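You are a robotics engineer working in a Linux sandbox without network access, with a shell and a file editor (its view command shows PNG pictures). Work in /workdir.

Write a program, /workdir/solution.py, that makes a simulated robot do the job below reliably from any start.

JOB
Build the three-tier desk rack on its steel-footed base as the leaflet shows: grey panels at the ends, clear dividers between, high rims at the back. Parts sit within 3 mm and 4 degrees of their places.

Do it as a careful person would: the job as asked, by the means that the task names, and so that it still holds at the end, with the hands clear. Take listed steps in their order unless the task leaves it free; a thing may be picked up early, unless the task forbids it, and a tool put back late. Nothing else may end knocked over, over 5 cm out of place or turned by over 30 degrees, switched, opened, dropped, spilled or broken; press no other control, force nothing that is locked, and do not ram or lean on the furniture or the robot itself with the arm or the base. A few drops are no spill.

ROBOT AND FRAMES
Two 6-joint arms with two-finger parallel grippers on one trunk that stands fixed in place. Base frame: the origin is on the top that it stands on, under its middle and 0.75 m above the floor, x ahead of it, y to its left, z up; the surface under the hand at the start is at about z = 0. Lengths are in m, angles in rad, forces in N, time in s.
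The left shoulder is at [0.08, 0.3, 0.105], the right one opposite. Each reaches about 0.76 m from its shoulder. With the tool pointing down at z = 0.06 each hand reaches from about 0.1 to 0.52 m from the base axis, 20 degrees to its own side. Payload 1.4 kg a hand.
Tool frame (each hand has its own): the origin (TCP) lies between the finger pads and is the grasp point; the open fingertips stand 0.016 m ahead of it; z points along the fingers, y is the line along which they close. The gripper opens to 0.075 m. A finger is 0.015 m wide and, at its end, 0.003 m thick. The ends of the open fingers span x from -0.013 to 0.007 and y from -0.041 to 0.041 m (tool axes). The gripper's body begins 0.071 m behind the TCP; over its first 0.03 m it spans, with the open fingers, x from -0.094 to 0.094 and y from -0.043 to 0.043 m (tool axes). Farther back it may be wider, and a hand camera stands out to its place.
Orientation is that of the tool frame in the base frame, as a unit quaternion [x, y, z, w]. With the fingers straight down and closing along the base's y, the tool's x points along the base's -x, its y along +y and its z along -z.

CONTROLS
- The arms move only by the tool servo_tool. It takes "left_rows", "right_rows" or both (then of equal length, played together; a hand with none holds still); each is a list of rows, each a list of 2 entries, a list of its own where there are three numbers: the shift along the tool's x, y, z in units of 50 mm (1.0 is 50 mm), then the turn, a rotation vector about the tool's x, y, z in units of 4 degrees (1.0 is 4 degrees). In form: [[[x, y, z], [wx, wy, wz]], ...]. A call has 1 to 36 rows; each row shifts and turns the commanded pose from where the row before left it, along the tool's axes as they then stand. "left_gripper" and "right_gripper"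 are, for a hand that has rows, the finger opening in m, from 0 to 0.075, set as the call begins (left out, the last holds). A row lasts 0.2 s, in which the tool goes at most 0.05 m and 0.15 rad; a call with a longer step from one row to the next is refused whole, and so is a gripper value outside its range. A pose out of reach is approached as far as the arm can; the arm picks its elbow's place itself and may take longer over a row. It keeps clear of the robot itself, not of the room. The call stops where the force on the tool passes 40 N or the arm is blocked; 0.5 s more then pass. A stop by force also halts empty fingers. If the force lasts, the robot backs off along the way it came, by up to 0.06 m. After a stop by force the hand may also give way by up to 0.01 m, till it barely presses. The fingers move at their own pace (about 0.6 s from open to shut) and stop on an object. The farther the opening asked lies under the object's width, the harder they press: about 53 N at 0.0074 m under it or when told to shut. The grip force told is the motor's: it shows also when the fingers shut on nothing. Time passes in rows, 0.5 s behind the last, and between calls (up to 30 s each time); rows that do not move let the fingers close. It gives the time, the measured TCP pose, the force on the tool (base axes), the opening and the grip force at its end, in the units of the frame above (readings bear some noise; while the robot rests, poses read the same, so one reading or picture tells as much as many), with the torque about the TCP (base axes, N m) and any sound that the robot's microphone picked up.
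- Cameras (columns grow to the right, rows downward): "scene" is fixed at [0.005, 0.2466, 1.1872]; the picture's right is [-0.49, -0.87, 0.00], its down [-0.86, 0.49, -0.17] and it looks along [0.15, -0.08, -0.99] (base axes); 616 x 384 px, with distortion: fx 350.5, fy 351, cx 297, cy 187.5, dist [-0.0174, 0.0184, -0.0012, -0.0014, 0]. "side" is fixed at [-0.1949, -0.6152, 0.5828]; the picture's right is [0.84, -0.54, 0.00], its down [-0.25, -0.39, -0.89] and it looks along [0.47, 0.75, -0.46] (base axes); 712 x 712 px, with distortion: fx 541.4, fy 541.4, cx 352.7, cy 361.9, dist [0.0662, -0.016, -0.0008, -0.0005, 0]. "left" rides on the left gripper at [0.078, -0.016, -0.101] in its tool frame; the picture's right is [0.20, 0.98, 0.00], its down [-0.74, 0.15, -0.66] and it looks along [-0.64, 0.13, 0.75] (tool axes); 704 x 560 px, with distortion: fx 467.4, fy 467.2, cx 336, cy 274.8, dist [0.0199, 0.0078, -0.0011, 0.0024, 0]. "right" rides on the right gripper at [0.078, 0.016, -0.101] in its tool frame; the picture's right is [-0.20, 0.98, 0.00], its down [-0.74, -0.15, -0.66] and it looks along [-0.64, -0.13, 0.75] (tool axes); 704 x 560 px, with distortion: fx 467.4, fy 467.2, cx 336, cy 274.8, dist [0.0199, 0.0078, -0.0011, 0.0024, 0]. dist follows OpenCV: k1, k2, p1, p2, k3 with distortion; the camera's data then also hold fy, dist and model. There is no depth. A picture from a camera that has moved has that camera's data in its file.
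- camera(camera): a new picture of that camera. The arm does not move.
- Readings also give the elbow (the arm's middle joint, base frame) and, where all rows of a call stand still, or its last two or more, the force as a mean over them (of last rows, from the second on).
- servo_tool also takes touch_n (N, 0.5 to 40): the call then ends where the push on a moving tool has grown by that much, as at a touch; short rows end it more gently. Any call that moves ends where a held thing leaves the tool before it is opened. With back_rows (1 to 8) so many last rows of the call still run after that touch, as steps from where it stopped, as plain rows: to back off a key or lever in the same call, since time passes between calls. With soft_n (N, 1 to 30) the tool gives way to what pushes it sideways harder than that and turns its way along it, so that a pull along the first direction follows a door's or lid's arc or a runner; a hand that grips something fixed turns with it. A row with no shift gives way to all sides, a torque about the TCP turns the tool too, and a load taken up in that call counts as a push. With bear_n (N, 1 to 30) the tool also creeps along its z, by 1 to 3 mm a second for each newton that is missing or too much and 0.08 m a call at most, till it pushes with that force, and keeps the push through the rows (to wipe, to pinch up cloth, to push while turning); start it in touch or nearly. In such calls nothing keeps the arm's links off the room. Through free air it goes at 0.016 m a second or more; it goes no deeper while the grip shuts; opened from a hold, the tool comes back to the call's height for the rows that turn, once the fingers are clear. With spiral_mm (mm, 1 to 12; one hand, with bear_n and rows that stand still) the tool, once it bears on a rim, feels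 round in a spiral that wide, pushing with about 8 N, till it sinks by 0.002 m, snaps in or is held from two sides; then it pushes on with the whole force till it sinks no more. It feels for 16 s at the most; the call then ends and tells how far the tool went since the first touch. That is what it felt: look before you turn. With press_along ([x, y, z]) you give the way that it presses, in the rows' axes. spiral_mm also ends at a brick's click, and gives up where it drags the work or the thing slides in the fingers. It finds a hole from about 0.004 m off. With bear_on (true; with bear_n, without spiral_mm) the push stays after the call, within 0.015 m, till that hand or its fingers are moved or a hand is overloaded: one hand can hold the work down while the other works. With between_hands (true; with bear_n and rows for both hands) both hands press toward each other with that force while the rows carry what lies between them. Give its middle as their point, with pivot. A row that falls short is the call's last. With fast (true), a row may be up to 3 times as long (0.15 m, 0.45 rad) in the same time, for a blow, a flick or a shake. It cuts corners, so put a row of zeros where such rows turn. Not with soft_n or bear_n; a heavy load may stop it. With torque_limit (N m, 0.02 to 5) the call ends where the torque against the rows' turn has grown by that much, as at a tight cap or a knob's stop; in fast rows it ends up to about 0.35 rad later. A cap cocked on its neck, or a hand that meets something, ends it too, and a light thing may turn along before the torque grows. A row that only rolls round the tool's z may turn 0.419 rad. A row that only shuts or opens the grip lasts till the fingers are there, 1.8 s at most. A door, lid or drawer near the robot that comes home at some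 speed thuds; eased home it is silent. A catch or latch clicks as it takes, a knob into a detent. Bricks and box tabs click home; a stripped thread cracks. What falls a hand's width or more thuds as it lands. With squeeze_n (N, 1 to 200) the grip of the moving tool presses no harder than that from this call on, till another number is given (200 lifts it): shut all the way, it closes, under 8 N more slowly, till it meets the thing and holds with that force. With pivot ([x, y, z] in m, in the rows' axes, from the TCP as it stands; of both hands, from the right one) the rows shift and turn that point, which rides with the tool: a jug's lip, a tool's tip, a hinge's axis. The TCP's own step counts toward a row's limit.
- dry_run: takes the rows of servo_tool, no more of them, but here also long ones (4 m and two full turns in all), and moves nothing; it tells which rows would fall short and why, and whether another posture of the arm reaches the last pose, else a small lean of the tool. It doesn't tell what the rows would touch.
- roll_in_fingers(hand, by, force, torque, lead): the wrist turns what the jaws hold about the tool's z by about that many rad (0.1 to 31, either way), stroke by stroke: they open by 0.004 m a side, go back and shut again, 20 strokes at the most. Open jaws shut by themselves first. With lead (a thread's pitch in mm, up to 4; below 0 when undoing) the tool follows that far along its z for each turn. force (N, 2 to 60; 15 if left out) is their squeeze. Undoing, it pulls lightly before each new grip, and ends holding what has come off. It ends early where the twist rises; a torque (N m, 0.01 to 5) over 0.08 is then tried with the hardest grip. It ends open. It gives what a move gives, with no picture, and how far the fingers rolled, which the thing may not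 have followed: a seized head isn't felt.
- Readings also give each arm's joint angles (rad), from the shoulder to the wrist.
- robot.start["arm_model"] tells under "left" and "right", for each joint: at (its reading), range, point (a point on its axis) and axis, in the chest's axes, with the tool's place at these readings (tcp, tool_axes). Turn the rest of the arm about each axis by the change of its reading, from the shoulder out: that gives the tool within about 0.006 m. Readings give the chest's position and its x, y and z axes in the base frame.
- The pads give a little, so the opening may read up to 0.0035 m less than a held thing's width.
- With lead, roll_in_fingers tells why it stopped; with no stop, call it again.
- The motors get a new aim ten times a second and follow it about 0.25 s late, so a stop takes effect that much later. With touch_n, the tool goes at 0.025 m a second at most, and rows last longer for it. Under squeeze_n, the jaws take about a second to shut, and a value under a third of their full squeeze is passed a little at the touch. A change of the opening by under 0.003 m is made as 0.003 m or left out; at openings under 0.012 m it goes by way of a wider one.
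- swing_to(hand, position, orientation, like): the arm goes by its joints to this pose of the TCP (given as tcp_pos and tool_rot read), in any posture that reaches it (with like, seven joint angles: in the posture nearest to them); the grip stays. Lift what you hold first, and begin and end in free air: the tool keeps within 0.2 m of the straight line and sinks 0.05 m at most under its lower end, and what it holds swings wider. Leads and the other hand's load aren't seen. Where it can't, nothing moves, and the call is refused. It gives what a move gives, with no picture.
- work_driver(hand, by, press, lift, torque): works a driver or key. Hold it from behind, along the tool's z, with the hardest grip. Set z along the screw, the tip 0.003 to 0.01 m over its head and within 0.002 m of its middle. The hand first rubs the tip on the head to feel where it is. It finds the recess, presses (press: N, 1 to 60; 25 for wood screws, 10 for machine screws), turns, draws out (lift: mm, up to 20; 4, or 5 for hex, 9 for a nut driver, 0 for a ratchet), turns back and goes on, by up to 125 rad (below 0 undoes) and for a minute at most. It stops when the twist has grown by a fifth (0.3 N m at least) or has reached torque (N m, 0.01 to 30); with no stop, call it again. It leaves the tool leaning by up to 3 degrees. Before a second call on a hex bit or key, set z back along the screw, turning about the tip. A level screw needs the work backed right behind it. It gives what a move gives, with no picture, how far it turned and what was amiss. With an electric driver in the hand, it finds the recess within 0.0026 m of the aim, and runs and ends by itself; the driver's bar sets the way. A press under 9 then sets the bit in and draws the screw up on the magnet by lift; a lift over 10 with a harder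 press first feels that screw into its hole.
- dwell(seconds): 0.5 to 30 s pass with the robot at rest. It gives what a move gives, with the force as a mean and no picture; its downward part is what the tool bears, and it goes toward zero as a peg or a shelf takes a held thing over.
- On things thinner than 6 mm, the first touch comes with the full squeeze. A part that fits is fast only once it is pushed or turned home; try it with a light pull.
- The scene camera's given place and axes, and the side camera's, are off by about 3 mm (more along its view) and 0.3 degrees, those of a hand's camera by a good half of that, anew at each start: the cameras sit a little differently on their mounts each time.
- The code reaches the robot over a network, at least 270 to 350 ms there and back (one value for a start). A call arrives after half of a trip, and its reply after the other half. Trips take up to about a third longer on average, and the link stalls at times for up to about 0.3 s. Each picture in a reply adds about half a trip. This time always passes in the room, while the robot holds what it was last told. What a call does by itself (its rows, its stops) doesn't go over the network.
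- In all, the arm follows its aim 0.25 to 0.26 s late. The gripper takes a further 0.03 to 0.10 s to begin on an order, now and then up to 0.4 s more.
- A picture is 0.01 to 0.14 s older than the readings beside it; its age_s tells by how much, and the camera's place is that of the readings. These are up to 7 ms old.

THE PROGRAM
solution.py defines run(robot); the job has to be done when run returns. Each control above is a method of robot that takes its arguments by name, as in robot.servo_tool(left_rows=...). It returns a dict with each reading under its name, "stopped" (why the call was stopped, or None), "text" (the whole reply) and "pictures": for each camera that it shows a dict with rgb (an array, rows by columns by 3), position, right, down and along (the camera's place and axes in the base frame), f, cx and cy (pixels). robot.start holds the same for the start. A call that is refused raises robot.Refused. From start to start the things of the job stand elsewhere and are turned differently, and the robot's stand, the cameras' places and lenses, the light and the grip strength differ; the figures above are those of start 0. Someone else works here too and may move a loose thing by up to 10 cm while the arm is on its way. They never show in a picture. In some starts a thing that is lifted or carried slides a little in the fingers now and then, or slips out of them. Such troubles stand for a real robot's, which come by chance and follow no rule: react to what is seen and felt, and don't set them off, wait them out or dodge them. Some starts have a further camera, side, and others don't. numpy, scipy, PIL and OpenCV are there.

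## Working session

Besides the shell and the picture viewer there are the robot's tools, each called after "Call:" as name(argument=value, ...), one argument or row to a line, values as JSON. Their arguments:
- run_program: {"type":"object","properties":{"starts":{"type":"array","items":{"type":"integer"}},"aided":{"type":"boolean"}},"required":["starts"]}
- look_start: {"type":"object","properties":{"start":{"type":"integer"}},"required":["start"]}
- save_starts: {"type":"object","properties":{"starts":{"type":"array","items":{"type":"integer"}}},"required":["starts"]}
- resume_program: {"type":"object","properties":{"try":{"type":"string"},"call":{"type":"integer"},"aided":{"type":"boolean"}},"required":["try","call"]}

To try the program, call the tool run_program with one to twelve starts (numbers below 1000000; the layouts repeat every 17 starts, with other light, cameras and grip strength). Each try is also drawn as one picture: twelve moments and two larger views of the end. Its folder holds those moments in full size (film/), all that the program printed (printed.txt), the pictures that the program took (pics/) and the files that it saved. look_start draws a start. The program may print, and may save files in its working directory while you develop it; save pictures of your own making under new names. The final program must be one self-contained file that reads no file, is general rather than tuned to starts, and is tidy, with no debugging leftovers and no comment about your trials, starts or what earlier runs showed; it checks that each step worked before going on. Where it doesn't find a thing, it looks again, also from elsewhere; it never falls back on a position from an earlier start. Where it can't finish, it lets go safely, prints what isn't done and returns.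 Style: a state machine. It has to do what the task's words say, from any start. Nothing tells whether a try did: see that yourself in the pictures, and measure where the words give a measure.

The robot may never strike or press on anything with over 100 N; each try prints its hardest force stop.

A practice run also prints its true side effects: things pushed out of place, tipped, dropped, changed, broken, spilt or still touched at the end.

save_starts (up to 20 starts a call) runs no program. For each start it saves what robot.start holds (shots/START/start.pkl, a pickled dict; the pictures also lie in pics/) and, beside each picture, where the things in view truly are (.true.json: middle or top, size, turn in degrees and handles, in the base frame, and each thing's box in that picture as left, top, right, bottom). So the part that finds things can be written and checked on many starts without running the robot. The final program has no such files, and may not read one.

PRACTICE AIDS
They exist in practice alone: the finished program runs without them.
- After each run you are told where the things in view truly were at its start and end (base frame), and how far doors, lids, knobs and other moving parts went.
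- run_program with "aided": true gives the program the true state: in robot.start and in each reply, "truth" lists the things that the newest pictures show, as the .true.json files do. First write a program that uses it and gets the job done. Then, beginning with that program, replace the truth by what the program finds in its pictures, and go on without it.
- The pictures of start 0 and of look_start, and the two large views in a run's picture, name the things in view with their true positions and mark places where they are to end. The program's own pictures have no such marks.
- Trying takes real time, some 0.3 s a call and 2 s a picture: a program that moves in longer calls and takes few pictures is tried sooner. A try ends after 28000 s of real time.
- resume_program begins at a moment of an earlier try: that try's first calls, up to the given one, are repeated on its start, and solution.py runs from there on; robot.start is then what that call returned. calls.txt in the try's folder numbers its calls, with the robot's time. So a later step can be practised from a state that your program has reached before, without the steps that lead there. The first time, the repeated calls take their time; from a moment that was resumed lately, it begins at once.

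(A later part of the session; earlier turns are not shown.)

View /tmp/v305.png

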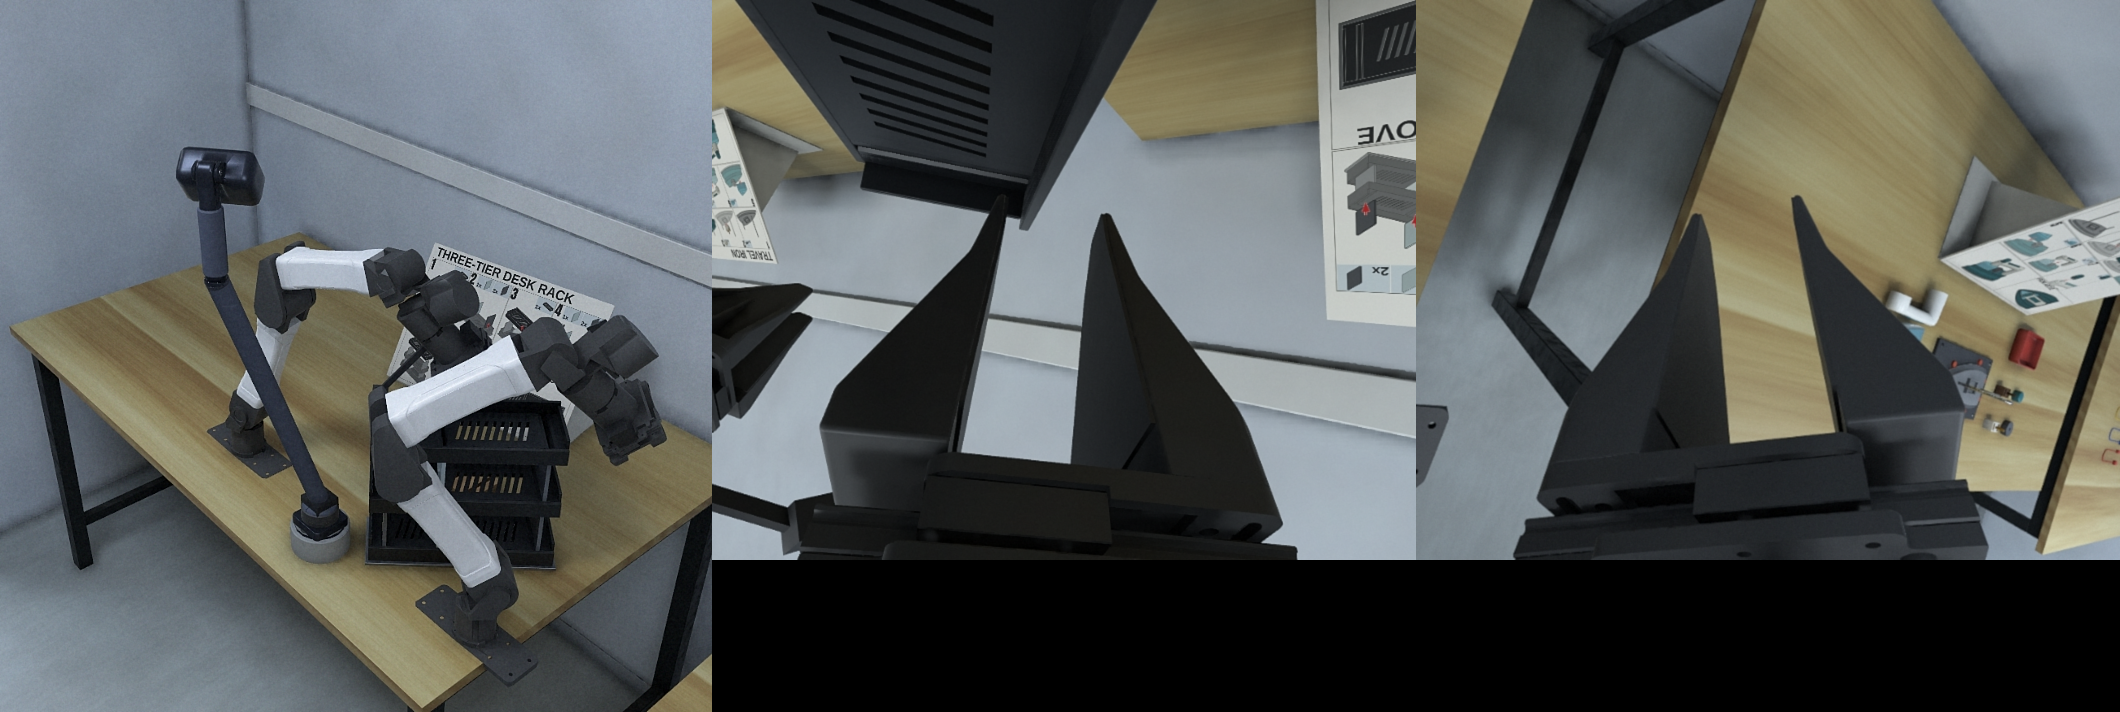

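View /tmp/v307.png

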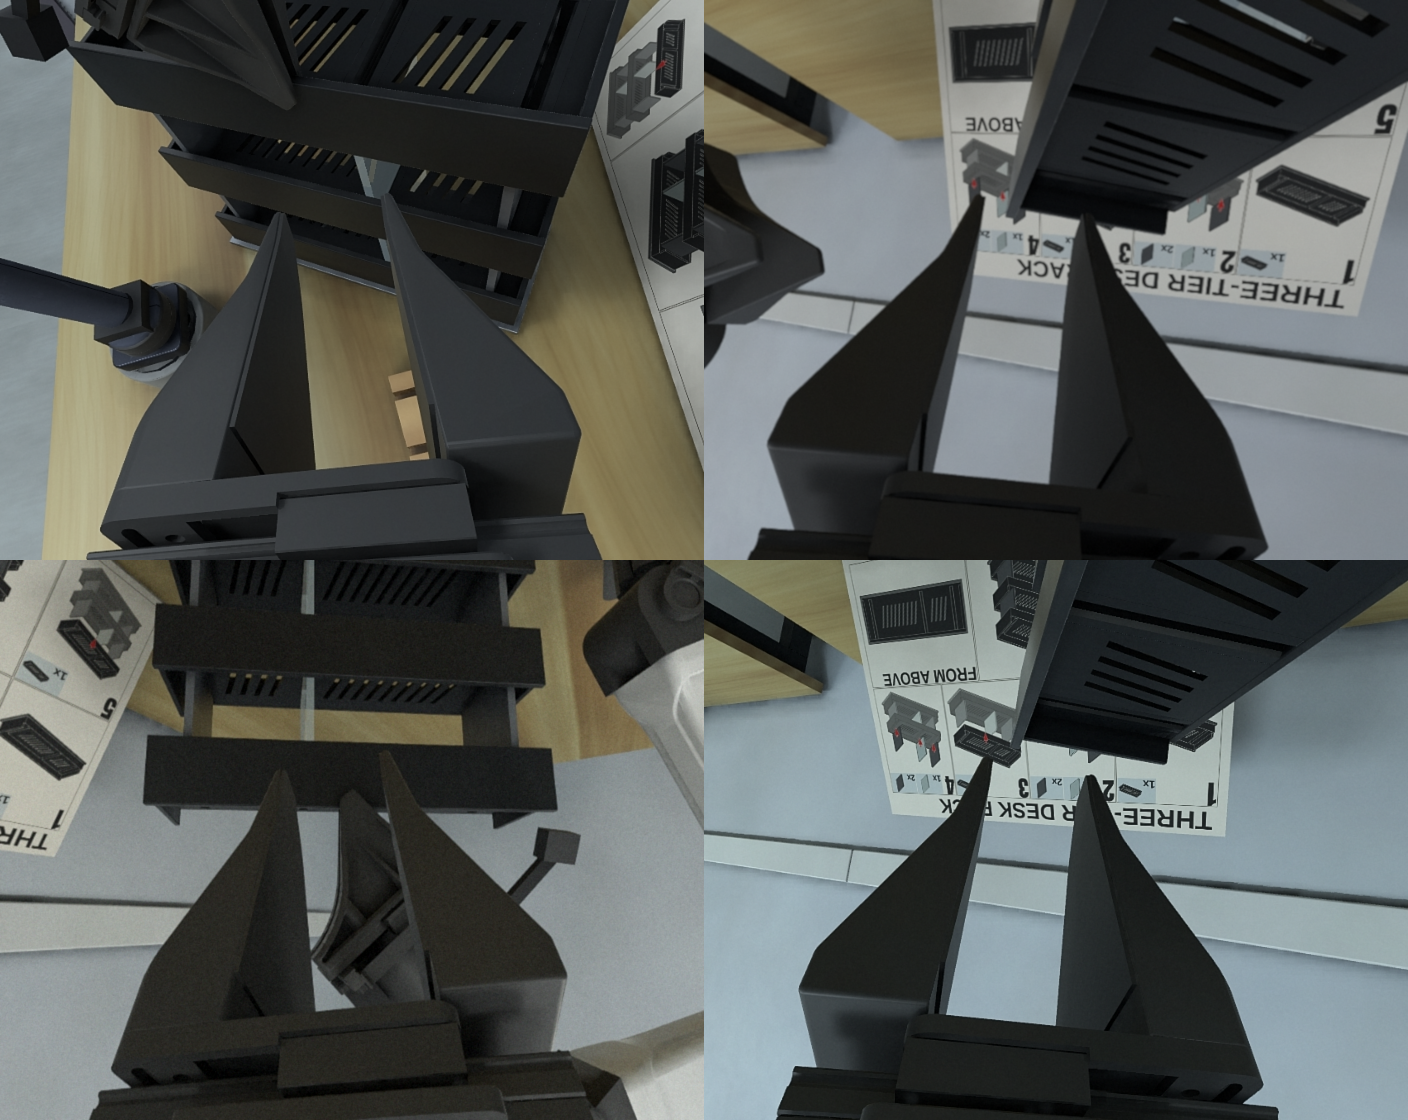

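Call:
run_program(
  starts=[312,313,314,315,316,317,318,319,320,321,322,323],
  aided=false,
)

```text
start 312: the simulator could not run this start; take another

start 313: the program ran to its end; ended at 909 s after 334 calls; force stops 0; side effects: none; picture: runs/024_start313/film.png
truly, at the start (base frame, m): rack base middle [0.262, 0.348, 0.029], turned 73.0 degrees; grey end panel middle [0.293, 0.135, 0.055], turned -90.0 degrees; clear rack divider middle [0.293, 0.091, 0.055], turned -90.0 degrees; grey end panel middle [0.293, 0.047, 0.055], turned -90.0 degrees; black rack shelf middle [0.132, 0.702, 0.025], turned -103.0 degrees; grey end panel middle [0.293, 0.003, 0.055], turned -90.0 degrees; clear rack divider middle [0.293, -0.041, 0.055], turned -90.0 degrees; grey end panel middle [0.293, -0.085, 0.055], turned -90.0 degrees; black rack shelf middle [0.426, 0.724, 0.025], turned -167.0 degrees; leaflet middle [0.57, 0.053, 0.133], turned -102.0 degrees
truly, at the end (base frame, m): rack base middle [0.381, 0.434, 0.029], turned 162.0 degrees; grey end panel middle [0.263, 0.472, 0.171], turned -18.0 degrees; clear rack divider middle [0.415, 0.422, 0.069], turned -18.0 degrees; grey end panel middle [0.263, 0.472, 0.069], turned -18.0 degrees; black rack shelf middle [0.38, 0.433, 0.135], turned 162.0 degrees; grey end panel middle [0.498, 0.394, 0.069], turned -18.0 degrees; clear rack divider middle [0.415, 0.422, 0.171], turned -18.0 degrees; grey end panel middle [0.498, 0.395, 0.171], turned -18.0 degrees; black rack shelf middle [0.38, 0.434, 0.237], turned 162.0 degrees
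The rack is built.

start 314: the program ran to its end; ended at 1005 s after 355 calls; force stops 0; side effects: none; picture: runs/024_start314/film.png
truly, at the start (base frame, m): rack base middle [0.225, 0.201, 0.029], turned 82.0 degrees; grey end panel middle [0.243, -0.065, 0.055], turned -90.0 degrees; clear rack divider middle [0.243, -0.109, 0.055], turned -90.0 degrees; grey end panel middle [0.243, -0.153, 0.055], turned -90.0 degrees; black rack shelf middle [0.162, 0.569, 0.025], turned 79.0 degrees; grey end panel middle [0.243, -0.197, 0.055], turned -90.0 degrees; clear rack divider middle [0.243, -0.241, 0.055], turned -90.0 degrees; grey end panel middle [0.243, -0.285, 0.055], turned -90.0 degrees; black rack shelf middle [0.416, 0.496, 0.025], turned 163.0 degrees; leaflet middle [0.515, -0.176, 0.133], turned -79.0 degrees
truly, at the end (base frame, m): rack base middle [0.306, 0.108, 0.029], turned 2.0 degrees; grey end panel middle [0.43, 0.112, 0.069], turned -178.0 degrees; clear rack divider middle [0.27, 0.108, 0.171], turned -178.0 degrees; grey end panel middle [0.182, 0.106, 0.171], turned 2.0 degrees; black rack shelf middle [0.306, 0.109, 0.135], turned 2.0 degrees; grey end panel middle [0.43, 0.113, 0.171], turned 2.0 degrees; grey end panel middle [0.182, 0.105, 0.069], turned 2.0 degrees; black rack shelf middle [0.306, 0.109, 0.237], turned 1.0 degrees; leaflet middle [0.515, -0.176, 0.133], turned -79.0 degrees
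Setback in identify: the shelf is not where it should be
The rack is built.

start 315: the program ran to its end; ended at 885 s after 308 calls; force stops 0; side effects: none; picture: runs/024_start315/film.png
truly, at the start (base frame, m): rack base middle [0.269, -0.122, 0.029], turned -91.0 degrees; grey end panel middle [0.293, -0.365, 0.055], turned -90.0 degrees; clear rack divider middle [0.293, -0.409, 0.055], turned -90.0 degrees; grey end panel middle [0.293, -0.453, 0.055], turned -90.0 degrees; black rack shelf middle [0.23, 0.251, 0.025], turned 94.0 degrees; grey end panel middle [0.293, -0.497, 0.055], turned -90.0 degrees; clear rack divider middle [0.293, -0.541, 0.055], turned -90.0 degrees; grey end panel middle [0.293, -0.585, 0.055], turned -90.0 degrees; black rack shelf middle [0.524, 0.223, 0.025], turned 49.0 degrees; leaflet middle [0.516, -0.359, 0.133], turned -70.0 degrees
truly, at the end (base frame, m): rack base middle [0.227, -0.054, 0.029], turned -44.0 degrees; grey end panel middle [0.316, -0.141, 0.171], turned -44.0 degrees; clear rack divider middle [0.201, -0.029, 0.069], turned -44.0 degrees; grey end panel middle [0.139, 0.032, 0.171], turned -44.0 degrees; black rack shelf middle [0.228, -0.054, 0.237], turned -44.0 degrees; grey end panel middle [0.315, -0.141, 0.069], turned -44.0 degrees; clear rack divider middle [0.201, -0.029, 0.171], turned -44.0 degrees; grey end panel middle [0.138, 0.032, 0.069], turned -44.0 degrees; black rack shelf middle [0.227, -0.055, 0.135], turned -44.0 degrees; leaflet middle [0.516, -0.359, 0.133], turned -70.0 degrees
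The rack is built.

start 316: the program ran to its end; ended at 958 s after 347 calls; force stops 0; side effects: none; picture: runs/024_start316/film.png
truly, at the start (base frame, m): rack base middle [0.219, -0.094, 0.029], turned -177.0 degrees; grey end panel middle [0.293, -0.365, 0.055], turned -90.0 degrees; clear rack divider middle [0.293, -0.409, 0.055], turned -90.0 degrees; grey end panel middle [0.293, -0.453, 0.055], turned -90.0 degrees; black rack shelf middle [0.229, 0.175, 0.025], turned 96.0 degrees; grey end panel middle [0.293, -0.497, 0.055], turned -90.0 degrees; clear rack divider middle [0.293, -0.541, 0.055], turned -90.0 degrees; grey end panel middle [0.293, -0.585, 0.055], turned -90.0 degrees; black rack shelf middle [0.515, 0.083, 0.025], turned 90.0 degrees; leaflet middle [0.505, -0.498, 0.133], turned -100.0 degrees
truly, at the end (base frame, m): rack base middle [0.22, -0.115, 0.029], turned -40.0 degrees; grey end panel middle [0.315, -0.194, 0.069], turned -40.0 degrees; clear rack divider middle [0.194, -0.091, 0.171], turned -40.0 degrees; grey end panel middle [0.127, -0.035, 0.171], turned -40.0 degrees; black rack shelf middle [0.223, -0.115, 0.237], turned -40.0 degrees; grey end panel middle [0.317, -0.194, 0.171], turned -40.0 degrees; clear rack divider middle [0.193, -0.091, 0.069], turned -40.0 degrees; grey end panel middle [0.125, -0.035, 0.069], turned -40.0 degrees; black rack shelf middle [0.22, -0.114, 0.135], turned -40.0 degrees; leaflet middle [0.505, -0.498, 0.133], turned -100.0 degrees
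The rack is built.

start 317: the program ran to its end; ended at 927 s after 336 calls; force stops 0; side effects: none; picture: runs/024_start317/film.png
truly, at the start (base frame, m): rack base middle [0.283, 0.21, 0.029], turned -147.0 degrees; grey end panel middle [0.293, 0.035, 0.055], turned -90.0 degrees; clear rack divider middle [0.293, -0.009, 0.055], turned -90.0 degrees; grey end panel middle [0.293, -0.053, 0.055], turned -90.0 degrees; black rack shelf middle [0.147, 0.53, 0.025], turned -29.0 degrees; grey end panel middle [0.293, -0.097, 0.055], turned -90.0 degrees; clear rack divider middle [0.293, -0.141, 0.055], turned -90.0 degrees; grey end panel middle [0.293, -0.185, 0.055], turned -90.0 degrees; black rack shelf middle [0.426, 0.547, 0.025], turned -102.0 degrees; leaflet middle [0.58, -0.06, 0.133], turned -94.0 degrees
truly, at the end (base frame, m): rack base middle [0.3, 0.192, 0.029], turned 144.0 degrees; grey end panel middle [0.2, 0.264, 0.171], turned -36.0 degrees; grey end panel middle [0.399, 0.117, 0.171], turned -36.0 degrees; black rack shelf middle [0.299, 0.191, 0.237], turned 144.0 degrees; grey end panel middle [0.2, 0.265, 0.069], turned -36.0 degrees; grey end panel middle [0.4, 0.118, 0.069], turned -36.0 degrees; black rack shelf middle [0.3, 0.191, 0.135], turned 144.0 degrees; leaflet middle [0.58, -0.06, 0.133], turned -94.0 degrees
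Setback in carry: the shelf has left the fingers
The rack is built.

start 318: the program ran to its end; ended at 850 s after 304 calls; force stops 0; side effects: none; picture: runs/024_start318/film.png
truly, at the start (base frame, m): rack base middle [0.24, 0.037, 0.029], turned 57.0 degrees; grey end panel middle [0.293, -0.165, 0.055], turned -90.0 degrees; clear rack divider middle [0.293, -0.209, 0.055], turned -90.0 degrees; grey end panel middle [0.293, -0.253, 0.055], turned -90.0 degrees; black rack shelf middle [0.211, 0.426, 0.025], turned -95.0 degrees; grey end panel middle [0.293, -0.297, 0.055], turned -90.0 degrees; clear rack divider middle [0.293, -0.341, 0.055], turned -90.0 degrees; grey end panel middle [0.293, -0.385, 0.055], turned -90.0 degrees; black rack shelf middle [0.525, 0.437, 0.025], turned 126.0 degrees; leaflet middle [0.618, -0.143, 0.133], turned -87.0 degrees
truly, at the end (base frame, m): rack base middle [0.249, 0.04, 0.029], turned 133.0 degrees; grey end panel middle [0.165, 0.131, 0.171], turned -47.0 degrees; clear rack divider middle [0.274, 0.014, 0.171], turned -47.0 degrees; grey end panel middle [0.334, -0.051, 0.069], turned -47.0 degrees; black rack shelf middle [0.25, 0.041, 0.237], turned 133.0 degrees; grey end panel middle [0.165, 0.131, 0.069], turned -47.0 degrees; clear rack divider middle [0.274, 0.014, 0.069], turned -47.0 degrees; grey end panel middle [0.334, -0.05, 0.171], turned -47.0 degrees; black rack shelf middle [0.25, 0.041, 0.135], turned 133.0 degrees; leaflet middle [0.618, -0.143, 0.133], turned -87.0 degrees
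The rack is built.

start 319: the program ran to its end; ended at 913 s after 329 calls; force stops 0; side effects: none; picture: runs/024_start319/film.png
truly, at the start (base frame, m): rack base middle [0.202, 0.16, 0.029], turned 83.0 degrees; grey end panel middle [0.243, -0.115, 0.055], turned -90.0 degrees; clear rack divider middle [0.243, -0.159, 0.055], turned -90.0 degrees; grey end panel middle [0.243, -0.203, 0.055], turned -90.0 degrees; black rack shelf middle [0.102, 0.491, 0.025], turned 157.0 degrees; grey end panel middle [0.243, -0.247, 0.055], turned -90.0 degrees; clear rack divider middle [0.243, -0.291, 0.055], turned -90.0 degrees; grey end panel middle [0.243, -0.335, 0.055], turned -90.0 degrees; black rack shelf middle [0.383, 0.248, 0.025], turned -83.0 degrees; leaflet middle [0.522, -0.196, 0.133], turned -92.0 degrees
truly, at the end (base frame, m): rack base middle [0.237, 0.034, 0.029], turned -20.0 degrees; grey end panel middle [0.354, -0.008, 0.171], turned -20.0 degrees; clear rack divider middle [0.203, 0.048, 0.171], turned -20.0 degrees; grey end panel middle [0.121, 0.078, 0.171], turned -20.0 degrees; black rack shelf middle [0.237, 0.035, 0.237], turned -20.0 degrees; grey end panel middle [0.353, -0.008, 0.069], turned -20.0 degrees; clear rack divider middle [0.203, 0.047, 0.069], turned -20.0 degrees; grey end panel middle [0.121, 0.077, 0.069], turned -20.0 degrees; black rack shelf middle [0.237, 0.035, 0.135], turned -20.0 degrees; leaflet middle [0.522, -0.196, 0.133], turned -92.0 degrees
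The rack is built.

start 320: the program ran to its end; ended at 927 s after 330 calls; force stops 0; side effects: none; picture: runs/024_start320/film.png
truly, at the start (base frame, m): rack base middle [0.331, -0.135, 0.029], turned -92.0 degrees; grey end panel middle [0.293, -0.365, 0.055], turned -90.0 degrees; clear rack divider middle [0.293, -0.409, 0.055], turned -90.0 degrees; grey end panel middle [0.293, -0.453, 0.055], turned -90.0 degrees; black rack shelf middle [0.188, 0.098, 0.025], turned -88.0 degrees; grey end panel middle [0.293, -0.497, 0.055], turned -90.0 degrees; clear rack divider middle [0.293, -0.541, 0.055], turned -90.0 degrees; grey end panel middle [0.293, -0.585, 0.055], turned -90.0 degrees; black rack shelf middle [0.399, 0.223, 0.025], turned -83.0 degrees; leaflet middle [0.562, -0.493, 0.133], turned -97.0 degrees
truly, at the end (base frame, m): rack base middle [0.401, -0.129, 0.029], turned 163.0 degrees; grey end panel middle [0.282, -0.093, 0.069], turned -17.0 degrees; clear rack divider middle [0.435, -0.139, 0.069], turned -17.0 degrees; grey end panel middle [0.282, -0.093, 0.171], turned -17.0 degrees; black rack shelf middle [0.401, -0.129, 0.135], turned 163.0 degrees; grey end panel middle [0.519, -0.165, 0.069], turned -17.0 degrees; clear rack divider middle [0.435, -0.139, 0.171], turned -17.0 degrees; grey end panel middle [0.519, -0.165, 0.171], turned -17.0 degrees; black rack shelf middle [0.4, -0.129, 0.237], turned 163.0 degrees; leaflet middle [0.562, -0.493, 0.133], turned -97.0 degrees
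The rack is built.

start 321: the program ran to its end; ended at 894 s after 332 calls; force stops 0; side effects: none; picture: runs/024_start321/film.png
truly, at the start (base frame, m): rack base middle [0.288, 0.197, 0.029], turned -104.0 degrees; grey end panel middle [0.293, -0.015, 0.055], turned -90.0 degrees; clear rack divider middle [0.293, -0.059, 0.055], turned -90.0 degrees; grey end panel middle [0.293, -0.103, 0.055], turned -90.0 degrees; black rack shelf middle [0.176, 0.587, 0.025], turned 110.0 degrees; grey end panel middle [0.293, -0.147, 0.055], turned -90.0 degrees; clear rack divider middle [0.293, -0.191, 0.055], turned -90.0 degrees; grey end panel middle [0.293, -0.235, 0.055], turned -90.0 degrees; black rack shelf middle [0.483, 0.583, 0.025], turned 129.0 degrees; leaflet middle [0.52, 0.033, 0.133], turned -90.0 degrees
truly, at the end (base frame, m): rack base middle [0.242, 0.095, 0.029], turned -8.0 degrees; grey end panel middle [0.365, 0.077, 0.171], turned -8.0 degrees; clear rack divider middle [0.207, 0.101, 0.171], turned -8.0 degrees; grey end panel middle [0.12, 0.113, 0.171], turned -8.0 degrees; black rack shelf middle [0.243, 0.095, 0.135], turned -8.0 degrees; grey end panel middle [0.12, 0.113, 0.069], turned -8.0 degrees; black rack shelf middle [0.243, 0.095, 0.237], turned -8.0 degrees; leaflet middle [0.52, 0.033, 0.133], turned -90.0 degrees
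The rack is built.

start 322: the program ran to its end; ended at 926 s after 334 calls; force stops 0; side effects: none; picture: runs/024_start322/film.png
truly, at the start (base frame, m): rack base middle [0.346, 0.317, 0.029], turned -93.0 degrees; grey end panel middle [0.293, 0.135, 0.055], turned -90.0 degrees; clear rack divider middle [0.293, 0.091, 0.055], turned -90.0 degrees; grey end panel middle [0.293, 0.047, 0.055], turned -90.0 degrees; black rack shelf middle [0.135, 0.607, 0.025], turned -101.0 degrees; grey end panel middle [0.293, 0.003, 0.055], turned -90.0 degrees; clear rack divider middle [0.293, -0.041, 0.055], turned -90.0 degrees; grey end panel middle [0.293, -0.085, 0.055], turned -90.0 degrees; black rack shelf middle [0.382, 0.699, 0.025], turned -37.0 degrees; leaflet middle [0.558, 0.124, 0.133], turned -82.0 degrees
truly, at the end (base frame, m): rack base middle [0.361, 0.458, 0.029], turned 164.0 degrees; grey end panel middle [0.242, 0.492, 0.069], turned -16.0 degrees; clear rack divider middle [0.396, 0.447, 0.171], turned -16.0 degrees; grey end panel middle [0.242, 0.492, 0.171], turned -16.0 degrees; black rack shelf middle [0.361, 0.457, 0.135], turned 164.0 degrees; grey end panel middle [0.48, 0.423, 0.069], turned -16.0 degrees; clear rack divider middle [0.396, 0.448, 0.069], turned -16.0 degrees; grey end panel middle [0.48, 0.423, 0.171], turned -16.0 degrees; black rack shelf middle [0.361, 0.457, 0.237], turned 164.0 degrees; leaflet middle [0.558, 0.124, 0.133], turned -82.0 degrees
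The rack is built.

start 323: the program ran to its end; ended at 1030 s after 382 calls; force stops 0; side effects: none; picture: runs/024_start323/film.png
truly, at the start (base frame, m): rack base middle [0.241, 0.207, 0.029], turned 101.0 degrees; grey end panel middle [0.243, -0.015, 0.055], turned -90.0 degrees; clear rack divider middle [0.243, -0.059, 0.055], turned -90.0 degrees; grey end panel middle [0.243, -0.103, 0.055], turned -90.0 degrees; black rack shelf middle [0.147, 0.57, 0.025], turned -71.0 degrees; grey end panel middle [0.243, -0.147, 0.055], turned -90.0 degrees; clear rack divider middle [0.243, -0.191, 0.055], turned -90.0 degrees; grey end panel middle [0.243, -0.235, 0.055], turned -90.0 degrees; black rack shelf middle [0.452, 0.531, 0.025], turned 40.0 degrees; leaflet middle [0.49, -0.133, 0.133], turned -80.0 degrees
truly, at the end (base frame, m): rack base middle [0.295, 0.186, 0.029], turned 174.0 degrees; grey end panel middle [0.418, 0.173, 0.069], turned 174.0 degrees; clear rack divider middle [0.331, 0.182, 0.171], turned -6.0 degrees; grey end panel middle [0.418, 0.172, 0.171], turned -6.0 degrees; black rack shelf middle [0.295, 0.186, 0.135], turned 174.0 degrees; grey end panel middle [0.172, 0.199, 0.171], turned -6.0 degrees; clear rack divider middle [0.331, 0.182, 0.069], turned -6.0 degrees; black rack shelf middle [0.295, 0.186, 0.237], turned 174.0 degrees; leaflet middle [0.49, -0.133, 0.133], turned -80.0 degrees
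The rack is built.
```

```bash
cd /workdir; ls runs/024_start316 runs/024_start316/film; ls src dev; wc -l src/*; sed -n 1,140p solution.py
```

```text
runs/024_start316:
calls.txt
film
film.png
pics
printed.txt
solution.py

runs/024_start316/film:
00_0s.png
01_21s.png
02_60s.png
03_123s.png
04_189s.png
05_244s.png
06_306s.png
07_384s.png
08_481s.png
09_630s.png
10_781s.png
11_958s.png
dev:
alignstat.py
base0.py
bl.pkl
build.sh
d7.pkl
dbg.py
dbg2.py
doubtstat.py
dry_rows.pkl
e1.py
e2.py
e3.py
e4.py
e5.py
e6.py
e7.py
e8.py
ed.py
enh.py
exp_dry.py
f3.txt
fake.py
fit4.pkl
fk.sh
inject.py
kin0.py
lay.py
lays.py
lays.sh
lays2.py
lib0.py
load.py
mont.py
moves.py
mv0.py
n1.py
n2.py
noside.py
o0.txt
o1.txt
o14.txt
o3.txt
off.py
old.py
ov
peck.py
reach.pkl
rec.pkl
replay.py
resurvey.py
seats.py
seatstat.py
sets.pkl
slides.py
snap
snap.py
snap2.py
sol012.py
src012
src014
src015
src018
src019
src023
src_v1
t1.py
t10.py
t11.py
t12.py
t13.py
t14.py
t15.py
t16.py
t17.py
t18.py
t19.py
t2.py
t20.py
t21.py
t22.py
t23.py
t24.py
t25.py
t26.py
t27.py
t28.py
t29.py
t3.py
t30.py
t31.py
t32.py
t33.py
t34.py
t35.py
t36.py
t37.py
t38.py
t39.py
t4.py
t40.py
t41.py
t42.py
t43.py
t44.py
t45.py
t46.py
t47.py
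t48.py
t49.py
t5.py
t50.py
t51.py
t52.py
t53.py
t54.py
t55.py
t6.py
t60.py
t61.py
t62.py
t63.py
t64.py
t65.py
t66.py
t67.py
t7.py
t8.py
t9.py
tmp35
tmp37
tmp39
tmp41
tmp43
tmp44
tmp45
tmp47
tmp48
tmp50
trk0.py
vis0.py
wrap.py

src:
a_geometry.py
b_shapes.py
c_vision.py
d_world.py
e_arm.py
f_route.py
g_plan.py
h_survey.py
i_machine.py
   194 src/a_geometry.py
   109 src/b_shapes.py
   237 src/c_vision.py
   189 src/d_world.py
   286 src/e_arm.py
   278 src/f_route.py
   301 src/g_plan.py
   161 src/h_survey.py
   571 src/i_machine.py
  2326 total
"""Builds the three-tier desk rack with two soft, coarsely calibrated arms.

Edge models of the parts are fitted to the camera pictures, and one Kalman filter holds
the places of the parts together with the errors of the arms and cameras. A planner picks
grips that reach both ends of each move, and a state machine works through the leaflet.
Poses are 4x4 matrices; lengths are in m and angles in rad.
"""
import contextlib
import itertools

import cv2
import numpy as np
from numpy.linalg import inv, norm
from scipy.sparse.csgraph import dijkstra
from scipy.spatial import ConvexHull
from scipy.spatial.transform import Rotation

X, Y, Z = np.eye(3)
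DEG = np.pi / 180
SIDES = ("left", "right")


# ---------------------------------------------------------------- poses

def frame(shift=(0, 0, 0), turn=(0, 0, 0)):
    """Pose from a shift and a rotation vector; both may be stacks."""
    shift, turn = np.broadcast_arrays(np.asarray(shift, float), np.asarray(turn, float))
    pose = np.zeros(shift.shape[:-1] + (4, 4))
    matrices = Rotation.from_rotvec(turn.reshape(-1, 3).copy()).as_matrix()
    pose[..., :3, :3] = matrices.reshape(turn.shape + (3,))
    pose[..., :3, 3] = shift
    pose[..., 3, 3] = 1
    return pose


def about(axis, angle):
    """A turn, or a stack of turns, about X, Y or Z."""
    i, j = (axis.argmax() + np.array([1, 2])) % 3
    pose = np.tile(np.eye(4), np.shape(angle) + (1, 1))
    pose[..., i, i] = pose[..., j, j] = np.cos(angle)
    pose[..., j, i] = np.sin(angle)
    pose[..., i, j] = -pose[..., j, i]
    return pose


def twist(pose):
    """Shift and rotation vector of a pose, as six numbers."""
    return np.r_[pose[:3, 3], Rotation.from_matrix(pose[:3, :3]).as_rotvec()]


def untwist(six):
    return frame(six[..., :3], six[..., 3:])


def carry(pose, points):
    return np.asarray(points) @ np.swapaxes(pose[..., :3, :3], -1, -2) + pose[..., None, :3, 3]


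def adjoint(pose):
    """Takes a small twist from a pose's own frame to the frame that the pose is given in."""
    turn, shift = pose[:3, :3], pose[:3, 3]
    return np.block([[turn, np.cross(shift, turn.T).T], [np.zeros((3, 3)), turn]])


def heading(pose):
    return np.arctan2(pose[..., 1, 0], pose[..., 0, 0])


def wrap(angle):
    return (angle + np.pi) % (2 * np.pi) - np.pi


def lift(pose, height):
    return frame(np.multiply.outer(height, Z)) @ pose


def unit(vector):
    return vector / (norm(vector, axis=-1, keepdims=True) + 1e-12)


def sigmas(mm, degrees):
    return np.r_[np.broadcast_to(mm, 3) / 1000, np.broadcast_to(degrees, 3) * DEG]


def spread_of(sigma, pivot=np.eye(4)):
    return adjoint(pivot) * sigma ** 2 @ adjoint(pivot).T


# ---------------------------------------------------------------- the arms' build

ROOTS = {"left": frame([0.06, 0.3, 0.105]), "right": frame([0.06, -0.3, 0.105])}
READ_SIGN = {"left": np.array([-1, 1, 1, 1, 1, 1]), "right": np.array([1, 1, 1, 1, -1, -1])}
SHOULDER, UPPER_ARM, FOREARM, FOREARM_BEND, WRIST = 0.02, 0.264, 0.2522, 1.8107, 0.0743
AXES = np.array([Z, Y, Y, Y, X, Z])
FOREARM_END = FOREARM * np.array([np.cos(FOREARM_BEND), 0, np.sin(FOREARM_BEND)])
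LINKS = [frame(), frame(SHOULDER * X), frame(UPPER_ARM * Z), frame(FOREARM_END, -np.pi * Y),
         frame(-WRIST * Z), frame()]
DOWN = about(Y, np.pi)
FLANGE = DOWN @ frame([0.0441, 0, 0.1659])
LOW = np.array([-2.58, -1.536, 0.035, -1.536, -1.536, -2.059])
HIGH = np.array([2.58, 2.059, 3.054, 1.536, 1.536, 2.059])
USEFUL_LOW = np.array([-2.58, -0.9, 0.5, -1.536, -1.536, -2.059])


def link_poses(root, joints):
    """Poses of the six links and of the tool."""
    pose, poses = root, []
    for j in range(6):
        pose = pose @ LINKS[j] @ about(AXES[j], joints[..., j])
        poses.append(pose)
    return poses + [pose @ FLANGE]


def tool_pose(root, joints):
    return link_poses(root, joints)[-1]


def joint_twists(root, joints):
    """One column for each joint: the twist that it gives, in the base frame."""
    poses = link_poses(root, joints)
    return np.transpose([adjoint(pose)[:, 3:] @ axis for pose, axis in zip(poses, AXES)])


def solve_joints(root, tool):
    """Joint angles with the elbow up; far outside the limits where the pose is out of reach."""
    flange = inv(root) @ tool @ inv(FLANGE)
    x, y, z = np.moveaxis(flange[..., :3, 3], -1, 0)
    q1 = np.arctan2(y, x)
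    m = about(Z, -q1) @ flange
    lean = np.arctan2(m[..., 0, 2], m[..., 2, 2])
    out, up = np.hypot(x, y) - SHOULDER + WRIST * np.sin(lean), z + WRIST * np.cos(lean)
    span = np.hypot(out, up)
    cosine = (UPPER_ARM ** 2 + span ** 2 - FOREARM ** 2) / (2 * UPPER_ARM * span)
    q2 = np.arctan2(out, up) - np.arccos(np.clip(cosine, -1, 1))
    rise = np.arctan2(up - UPPER_ARM * np.cos(q2), out - UPPER_ARM * np.sin(q2))
    q3 = np.where(abs(cosine) < 1, FOREARM_BEND - rise - q2, -9)
    q5 = np.arcsin(np.clip(-m[..., 1, 2], -1, 1))
    q6 = np.arctan2(m[..., 1, 0], m[..., 1, 1])
    return np.stack([q1, q2, q3, lean + np.pi - q2 - q3, q5, q6], -1)
```

View /workdir/runs/024_start317/film.png

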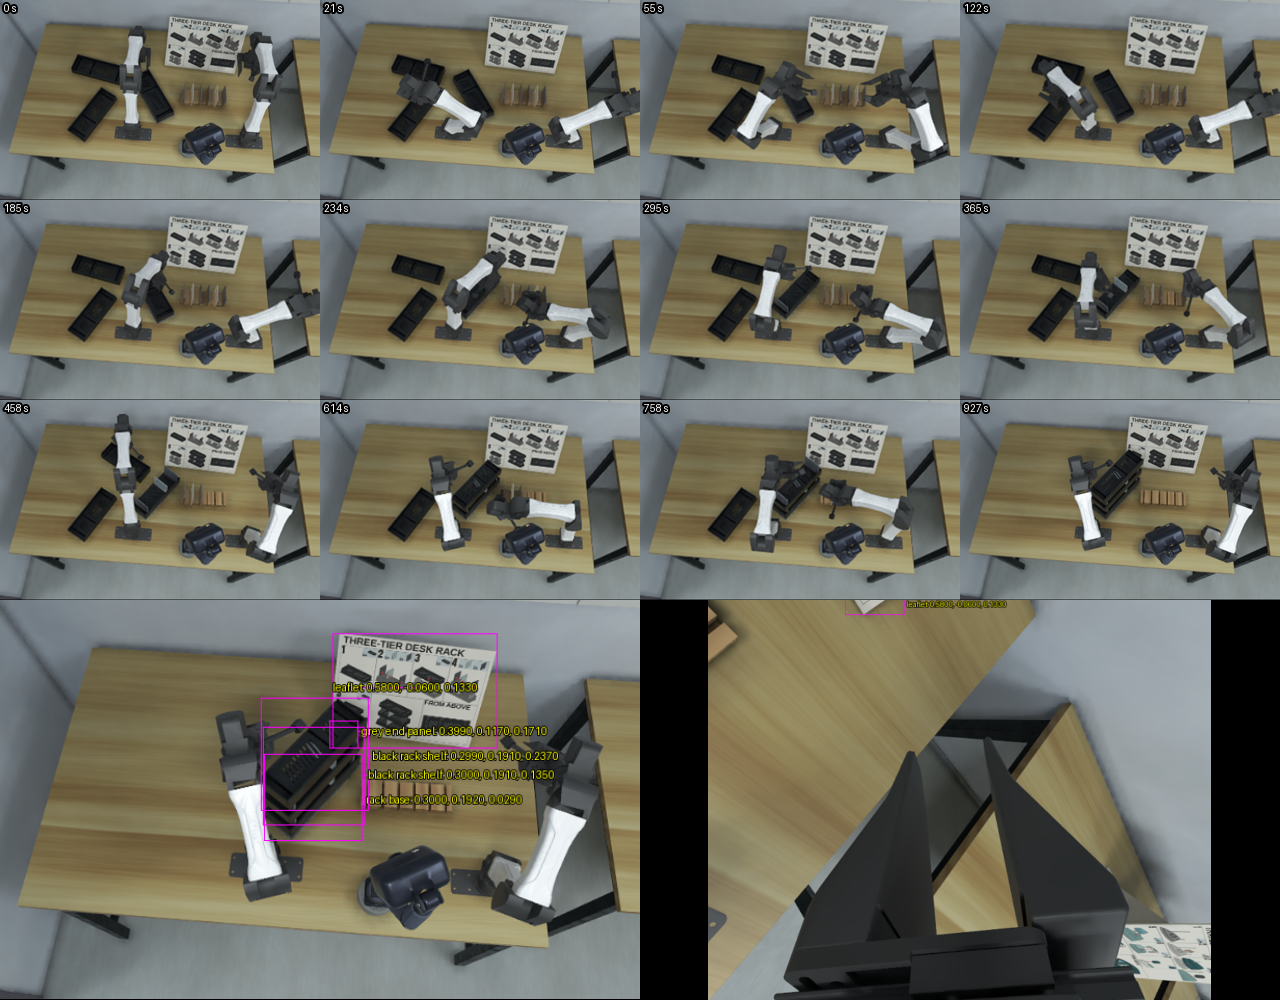

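```bash
cd /workdir; cat src/b_shapes.py; cat dev/build.sh
```

```text
# ---------------------------------------------------------------- the parts' shapes (in mm)

class Shape:
    """Solid boxes, and points along the edges with the two faces that meet there; the fine
    edges, of slots and vents, lie within one face."""

    def __init__(self, edges, boxes, black=False, spacing=2.5):
        start, end, face_a, face_b, dark = (np.array(column, float) for column in zip(*edges))
        counts = np.maximum(1, norm(end - start, axis=1) // spacing - 1).astype(int)
        edge = np.repeat(np.arange(len(edges)), counts)
        along = np.concatenate([np.arange(1, n + 1) / (n + 1) for n in counts])[:, None]
        self.points = (start[edge] + (end - start)[edge] * along) / 1000
        self.steps = ((end - start) / (counts[:, None] + 1))[edge] / 1000
        self.face_a, self.face_b, self.dark = face_a[edge], face_b[edge], dark[edge]
        self.black, self.fine = np.full(len(edge), black), (self.face_a == self.face_b).all(1)
        self.boxes = np.sort(np.array(boxes, float), axis=1) / 1000


def edge(start, end, face_a, face_b, dark=(0, 0, 0)):
    return start, end, face_a, face_b, dark


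SLOTS = (-124.4, -36.2, 124.4)
HOLDER_SLOTS = 44 * (np.arange(6) - 2.5)
FOOT = 8


def tray_shape(footed):
    """A shelf or the base: origin under the middle of the plastic, +y toward the high rim."""
    x, y, rim, floor, wall, inner = 150, 51.9, 49.2, 27.7, 43.2, 46
    edges = [edge((-x, y, rim), (x, y, rim), Y, Z), edge((-x, inner, rim), (x, inner, rim), -Y, Z),
             edge((-x, y, 0), (x, y, 0), Y, -Z), edge((-x, -y, 0), (x, -y, 0), -Y, -Z),
             edge((-x, -y, floor - 0.4), (x, -y, floor - 0.4), -Y, Z)]
    boxes = [[(-x, inner, 0), (x, y, rim)], [(-x, -y, 0), (x, inner, floor)]]
    for s in (-1, 1):
        a, b, out = s * x, s * (x - 4.4), s * X
        edges += [edge((a, inner, rim), (a, y, rim), out, Z), edge((a, y, 0), (a, y, rim), out, Y),
                  edge((a, inner, wall), (a, inner, rim), out, -Y),
                  edge((a, -inner, wall), (a, inner, wall), out, Z),
                  edge((b, -inner, wall), (b, inner, wall), -out, Z),
                  edge((a, -inner, wall), (b, -inner, wall), -Y, Z),
                  edge((a, -inner, floor), (a, -inner, wall), out, -Y),
                  edge((b, -inner, floor), (b, -inner, wall), -out, -Y),
                  edge((a, -y, 0), (a, y, 0), out, -Z), edge((a, -y, 0), (a, -y, floor), out, -Y),
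                  edge((a, -y, floor), (a, -inner, floor), out, Z)]
        boxes.append([(a, -inner, 0), (b, inner, wall)])
        for slot in SLOTS:
            lip = slot + s * 4.45
            edges += [edge((lip, -inner, floor), (lip, inner, floor), Z, Z, -out),
                      edge((slot, -inner, floor), (lip, -inner, floor), Z, Z, Y)]
        for vent in np.r_[-99.8 + 12.83 * np.arange(4), -11.5 + 12.83 * np.arange(9)]:
            side, end, reach = vent + s * 2.27, vent + s * 6, s * 24.8 - 3.1
            edges += [edge((side - 6, -27.9, floor), (side + 6, 21.7, floor), Z, Z),
                      edge((end - 2.27, reach, floor), (end + 2.27, reach, floor), Z, Z)]
    if footed:
        boxes.append([(-155, -57, -FOOT), (155, 57, 0)])
    return Shape(edges, boxes, black=True)


def panel_shape():
    """A panel or divider: origin in its middle, x across its thickness, both ends tapered."""
    t, w, h, tip_t, tip_w, tip_h = 3.05, 45.6, 45.9, 2.35, 42.65, 49
    edges = []
    for s, u in itertools.product((-1, 1), repeat=2):
        face, flank = s * X + 0.25 * u * Z, s * Y + u * Z
        edges += [edge((s * t, u * w, -h), (s * t, u * w, h), s * X, u * Y),
                  edge((s * tip_t, -tip_w, u * tip_h), (s * tip_t, tip_w, u * tip_h), face, u * Z),
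                  edge((-tip_t, s * tip_w, u * tip_h), (tip_t, s * tip_w, u * tip_h), flank, u * Z),
                  edge((-t, s * w, u * h), (t, s * w, u * h), flank, s * Y)]
        edges += [edge((s * t, v * w, u * h), (s * tip_t, v * tip_w, u * tip_h),
                       face, v * Y + u * Z) for v in (-1, 1)]
    return Shape(edges, [[(-t, -w, -h), (t, w, h)],
                         [(-tip_t, -tip_w, -tip_h), (tip_t, tip_w, tip_h)]])


def holder_shape():
    """The slotted block that the panels come in: origin on the table under its middle."""
    x, y, top, edges = 128, 40, 25, []
    for s in (-1, 1):
        for z, face in ((0, -Z), (top, Z)):
            edges += [edge((-x, s * y, z), (x, s * y, z), s * Y, face),
                      edge((s * x, -y, z), (s * x, y, z), s * X, face)]
        for lip in HOLDER_SLOTS + s * 3.25:
            edges.append(edge((lip, -y, top), (lip, y, top), Z, Z, -s * X))
        for t in (-1, 1):
            edges.append(edge((s * x, t * y, 0), (s * x, t * y, top), s * X, t * Y))
            edges += [edge((lip, t * y, 6), (lip, t * y, top), t * Y, t * Y, -s * X)
                      for lip in HOLDER_SLOTS + s * 3.25]
    return Shape(edges, [[(-x, -y, 0), (x, y, top)]])


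def leaflet_shape():
    """The leaning card: origin on the table under its middle, printed face toward -y."""
    x, foot, top, height = 210, -96, 60, 265
    front = np.array([0, -height, top - foot]) / 300
    corners = np.array([(-x, foot, 0), (x, foot, 0), (x, top, height), (-x, top, height)])
    edges = [edge(corners[i - 1], corners[i], front, -front) for i in range(4)]
    boxes = [[(-x, foot + (top - foot) * i / 6, 0), (x, -foot, height * (i + 1) / 6)]
             for i in range(6)]
    return Shape(edges, boxes, spacing=6)


SHELF, BASE = tray_shape(footed=False), tray_shape(footed=True)
PANEL, HOLDER, LEAFLET = panel_shape(), holder_shape(), leaflet_shape()
HOLDER_PLACES = [frame([slot / 1000, 0, 0.055]) for slot in HOLDER_SLOTS]
SEATS = [frame([slot / 1000, 0, 0.061]) for slot in SLOTS]
NEXT_TIER = frame([0, 0, 0.102])
#!/bin/sh
# build.sh extra files...  -> solution.py
cd /workdir; cat src/[a-z]_*.py "$@" > solution.py; python -c "import ast;ast.parse(open('/workdir/solution.py').read())"
```

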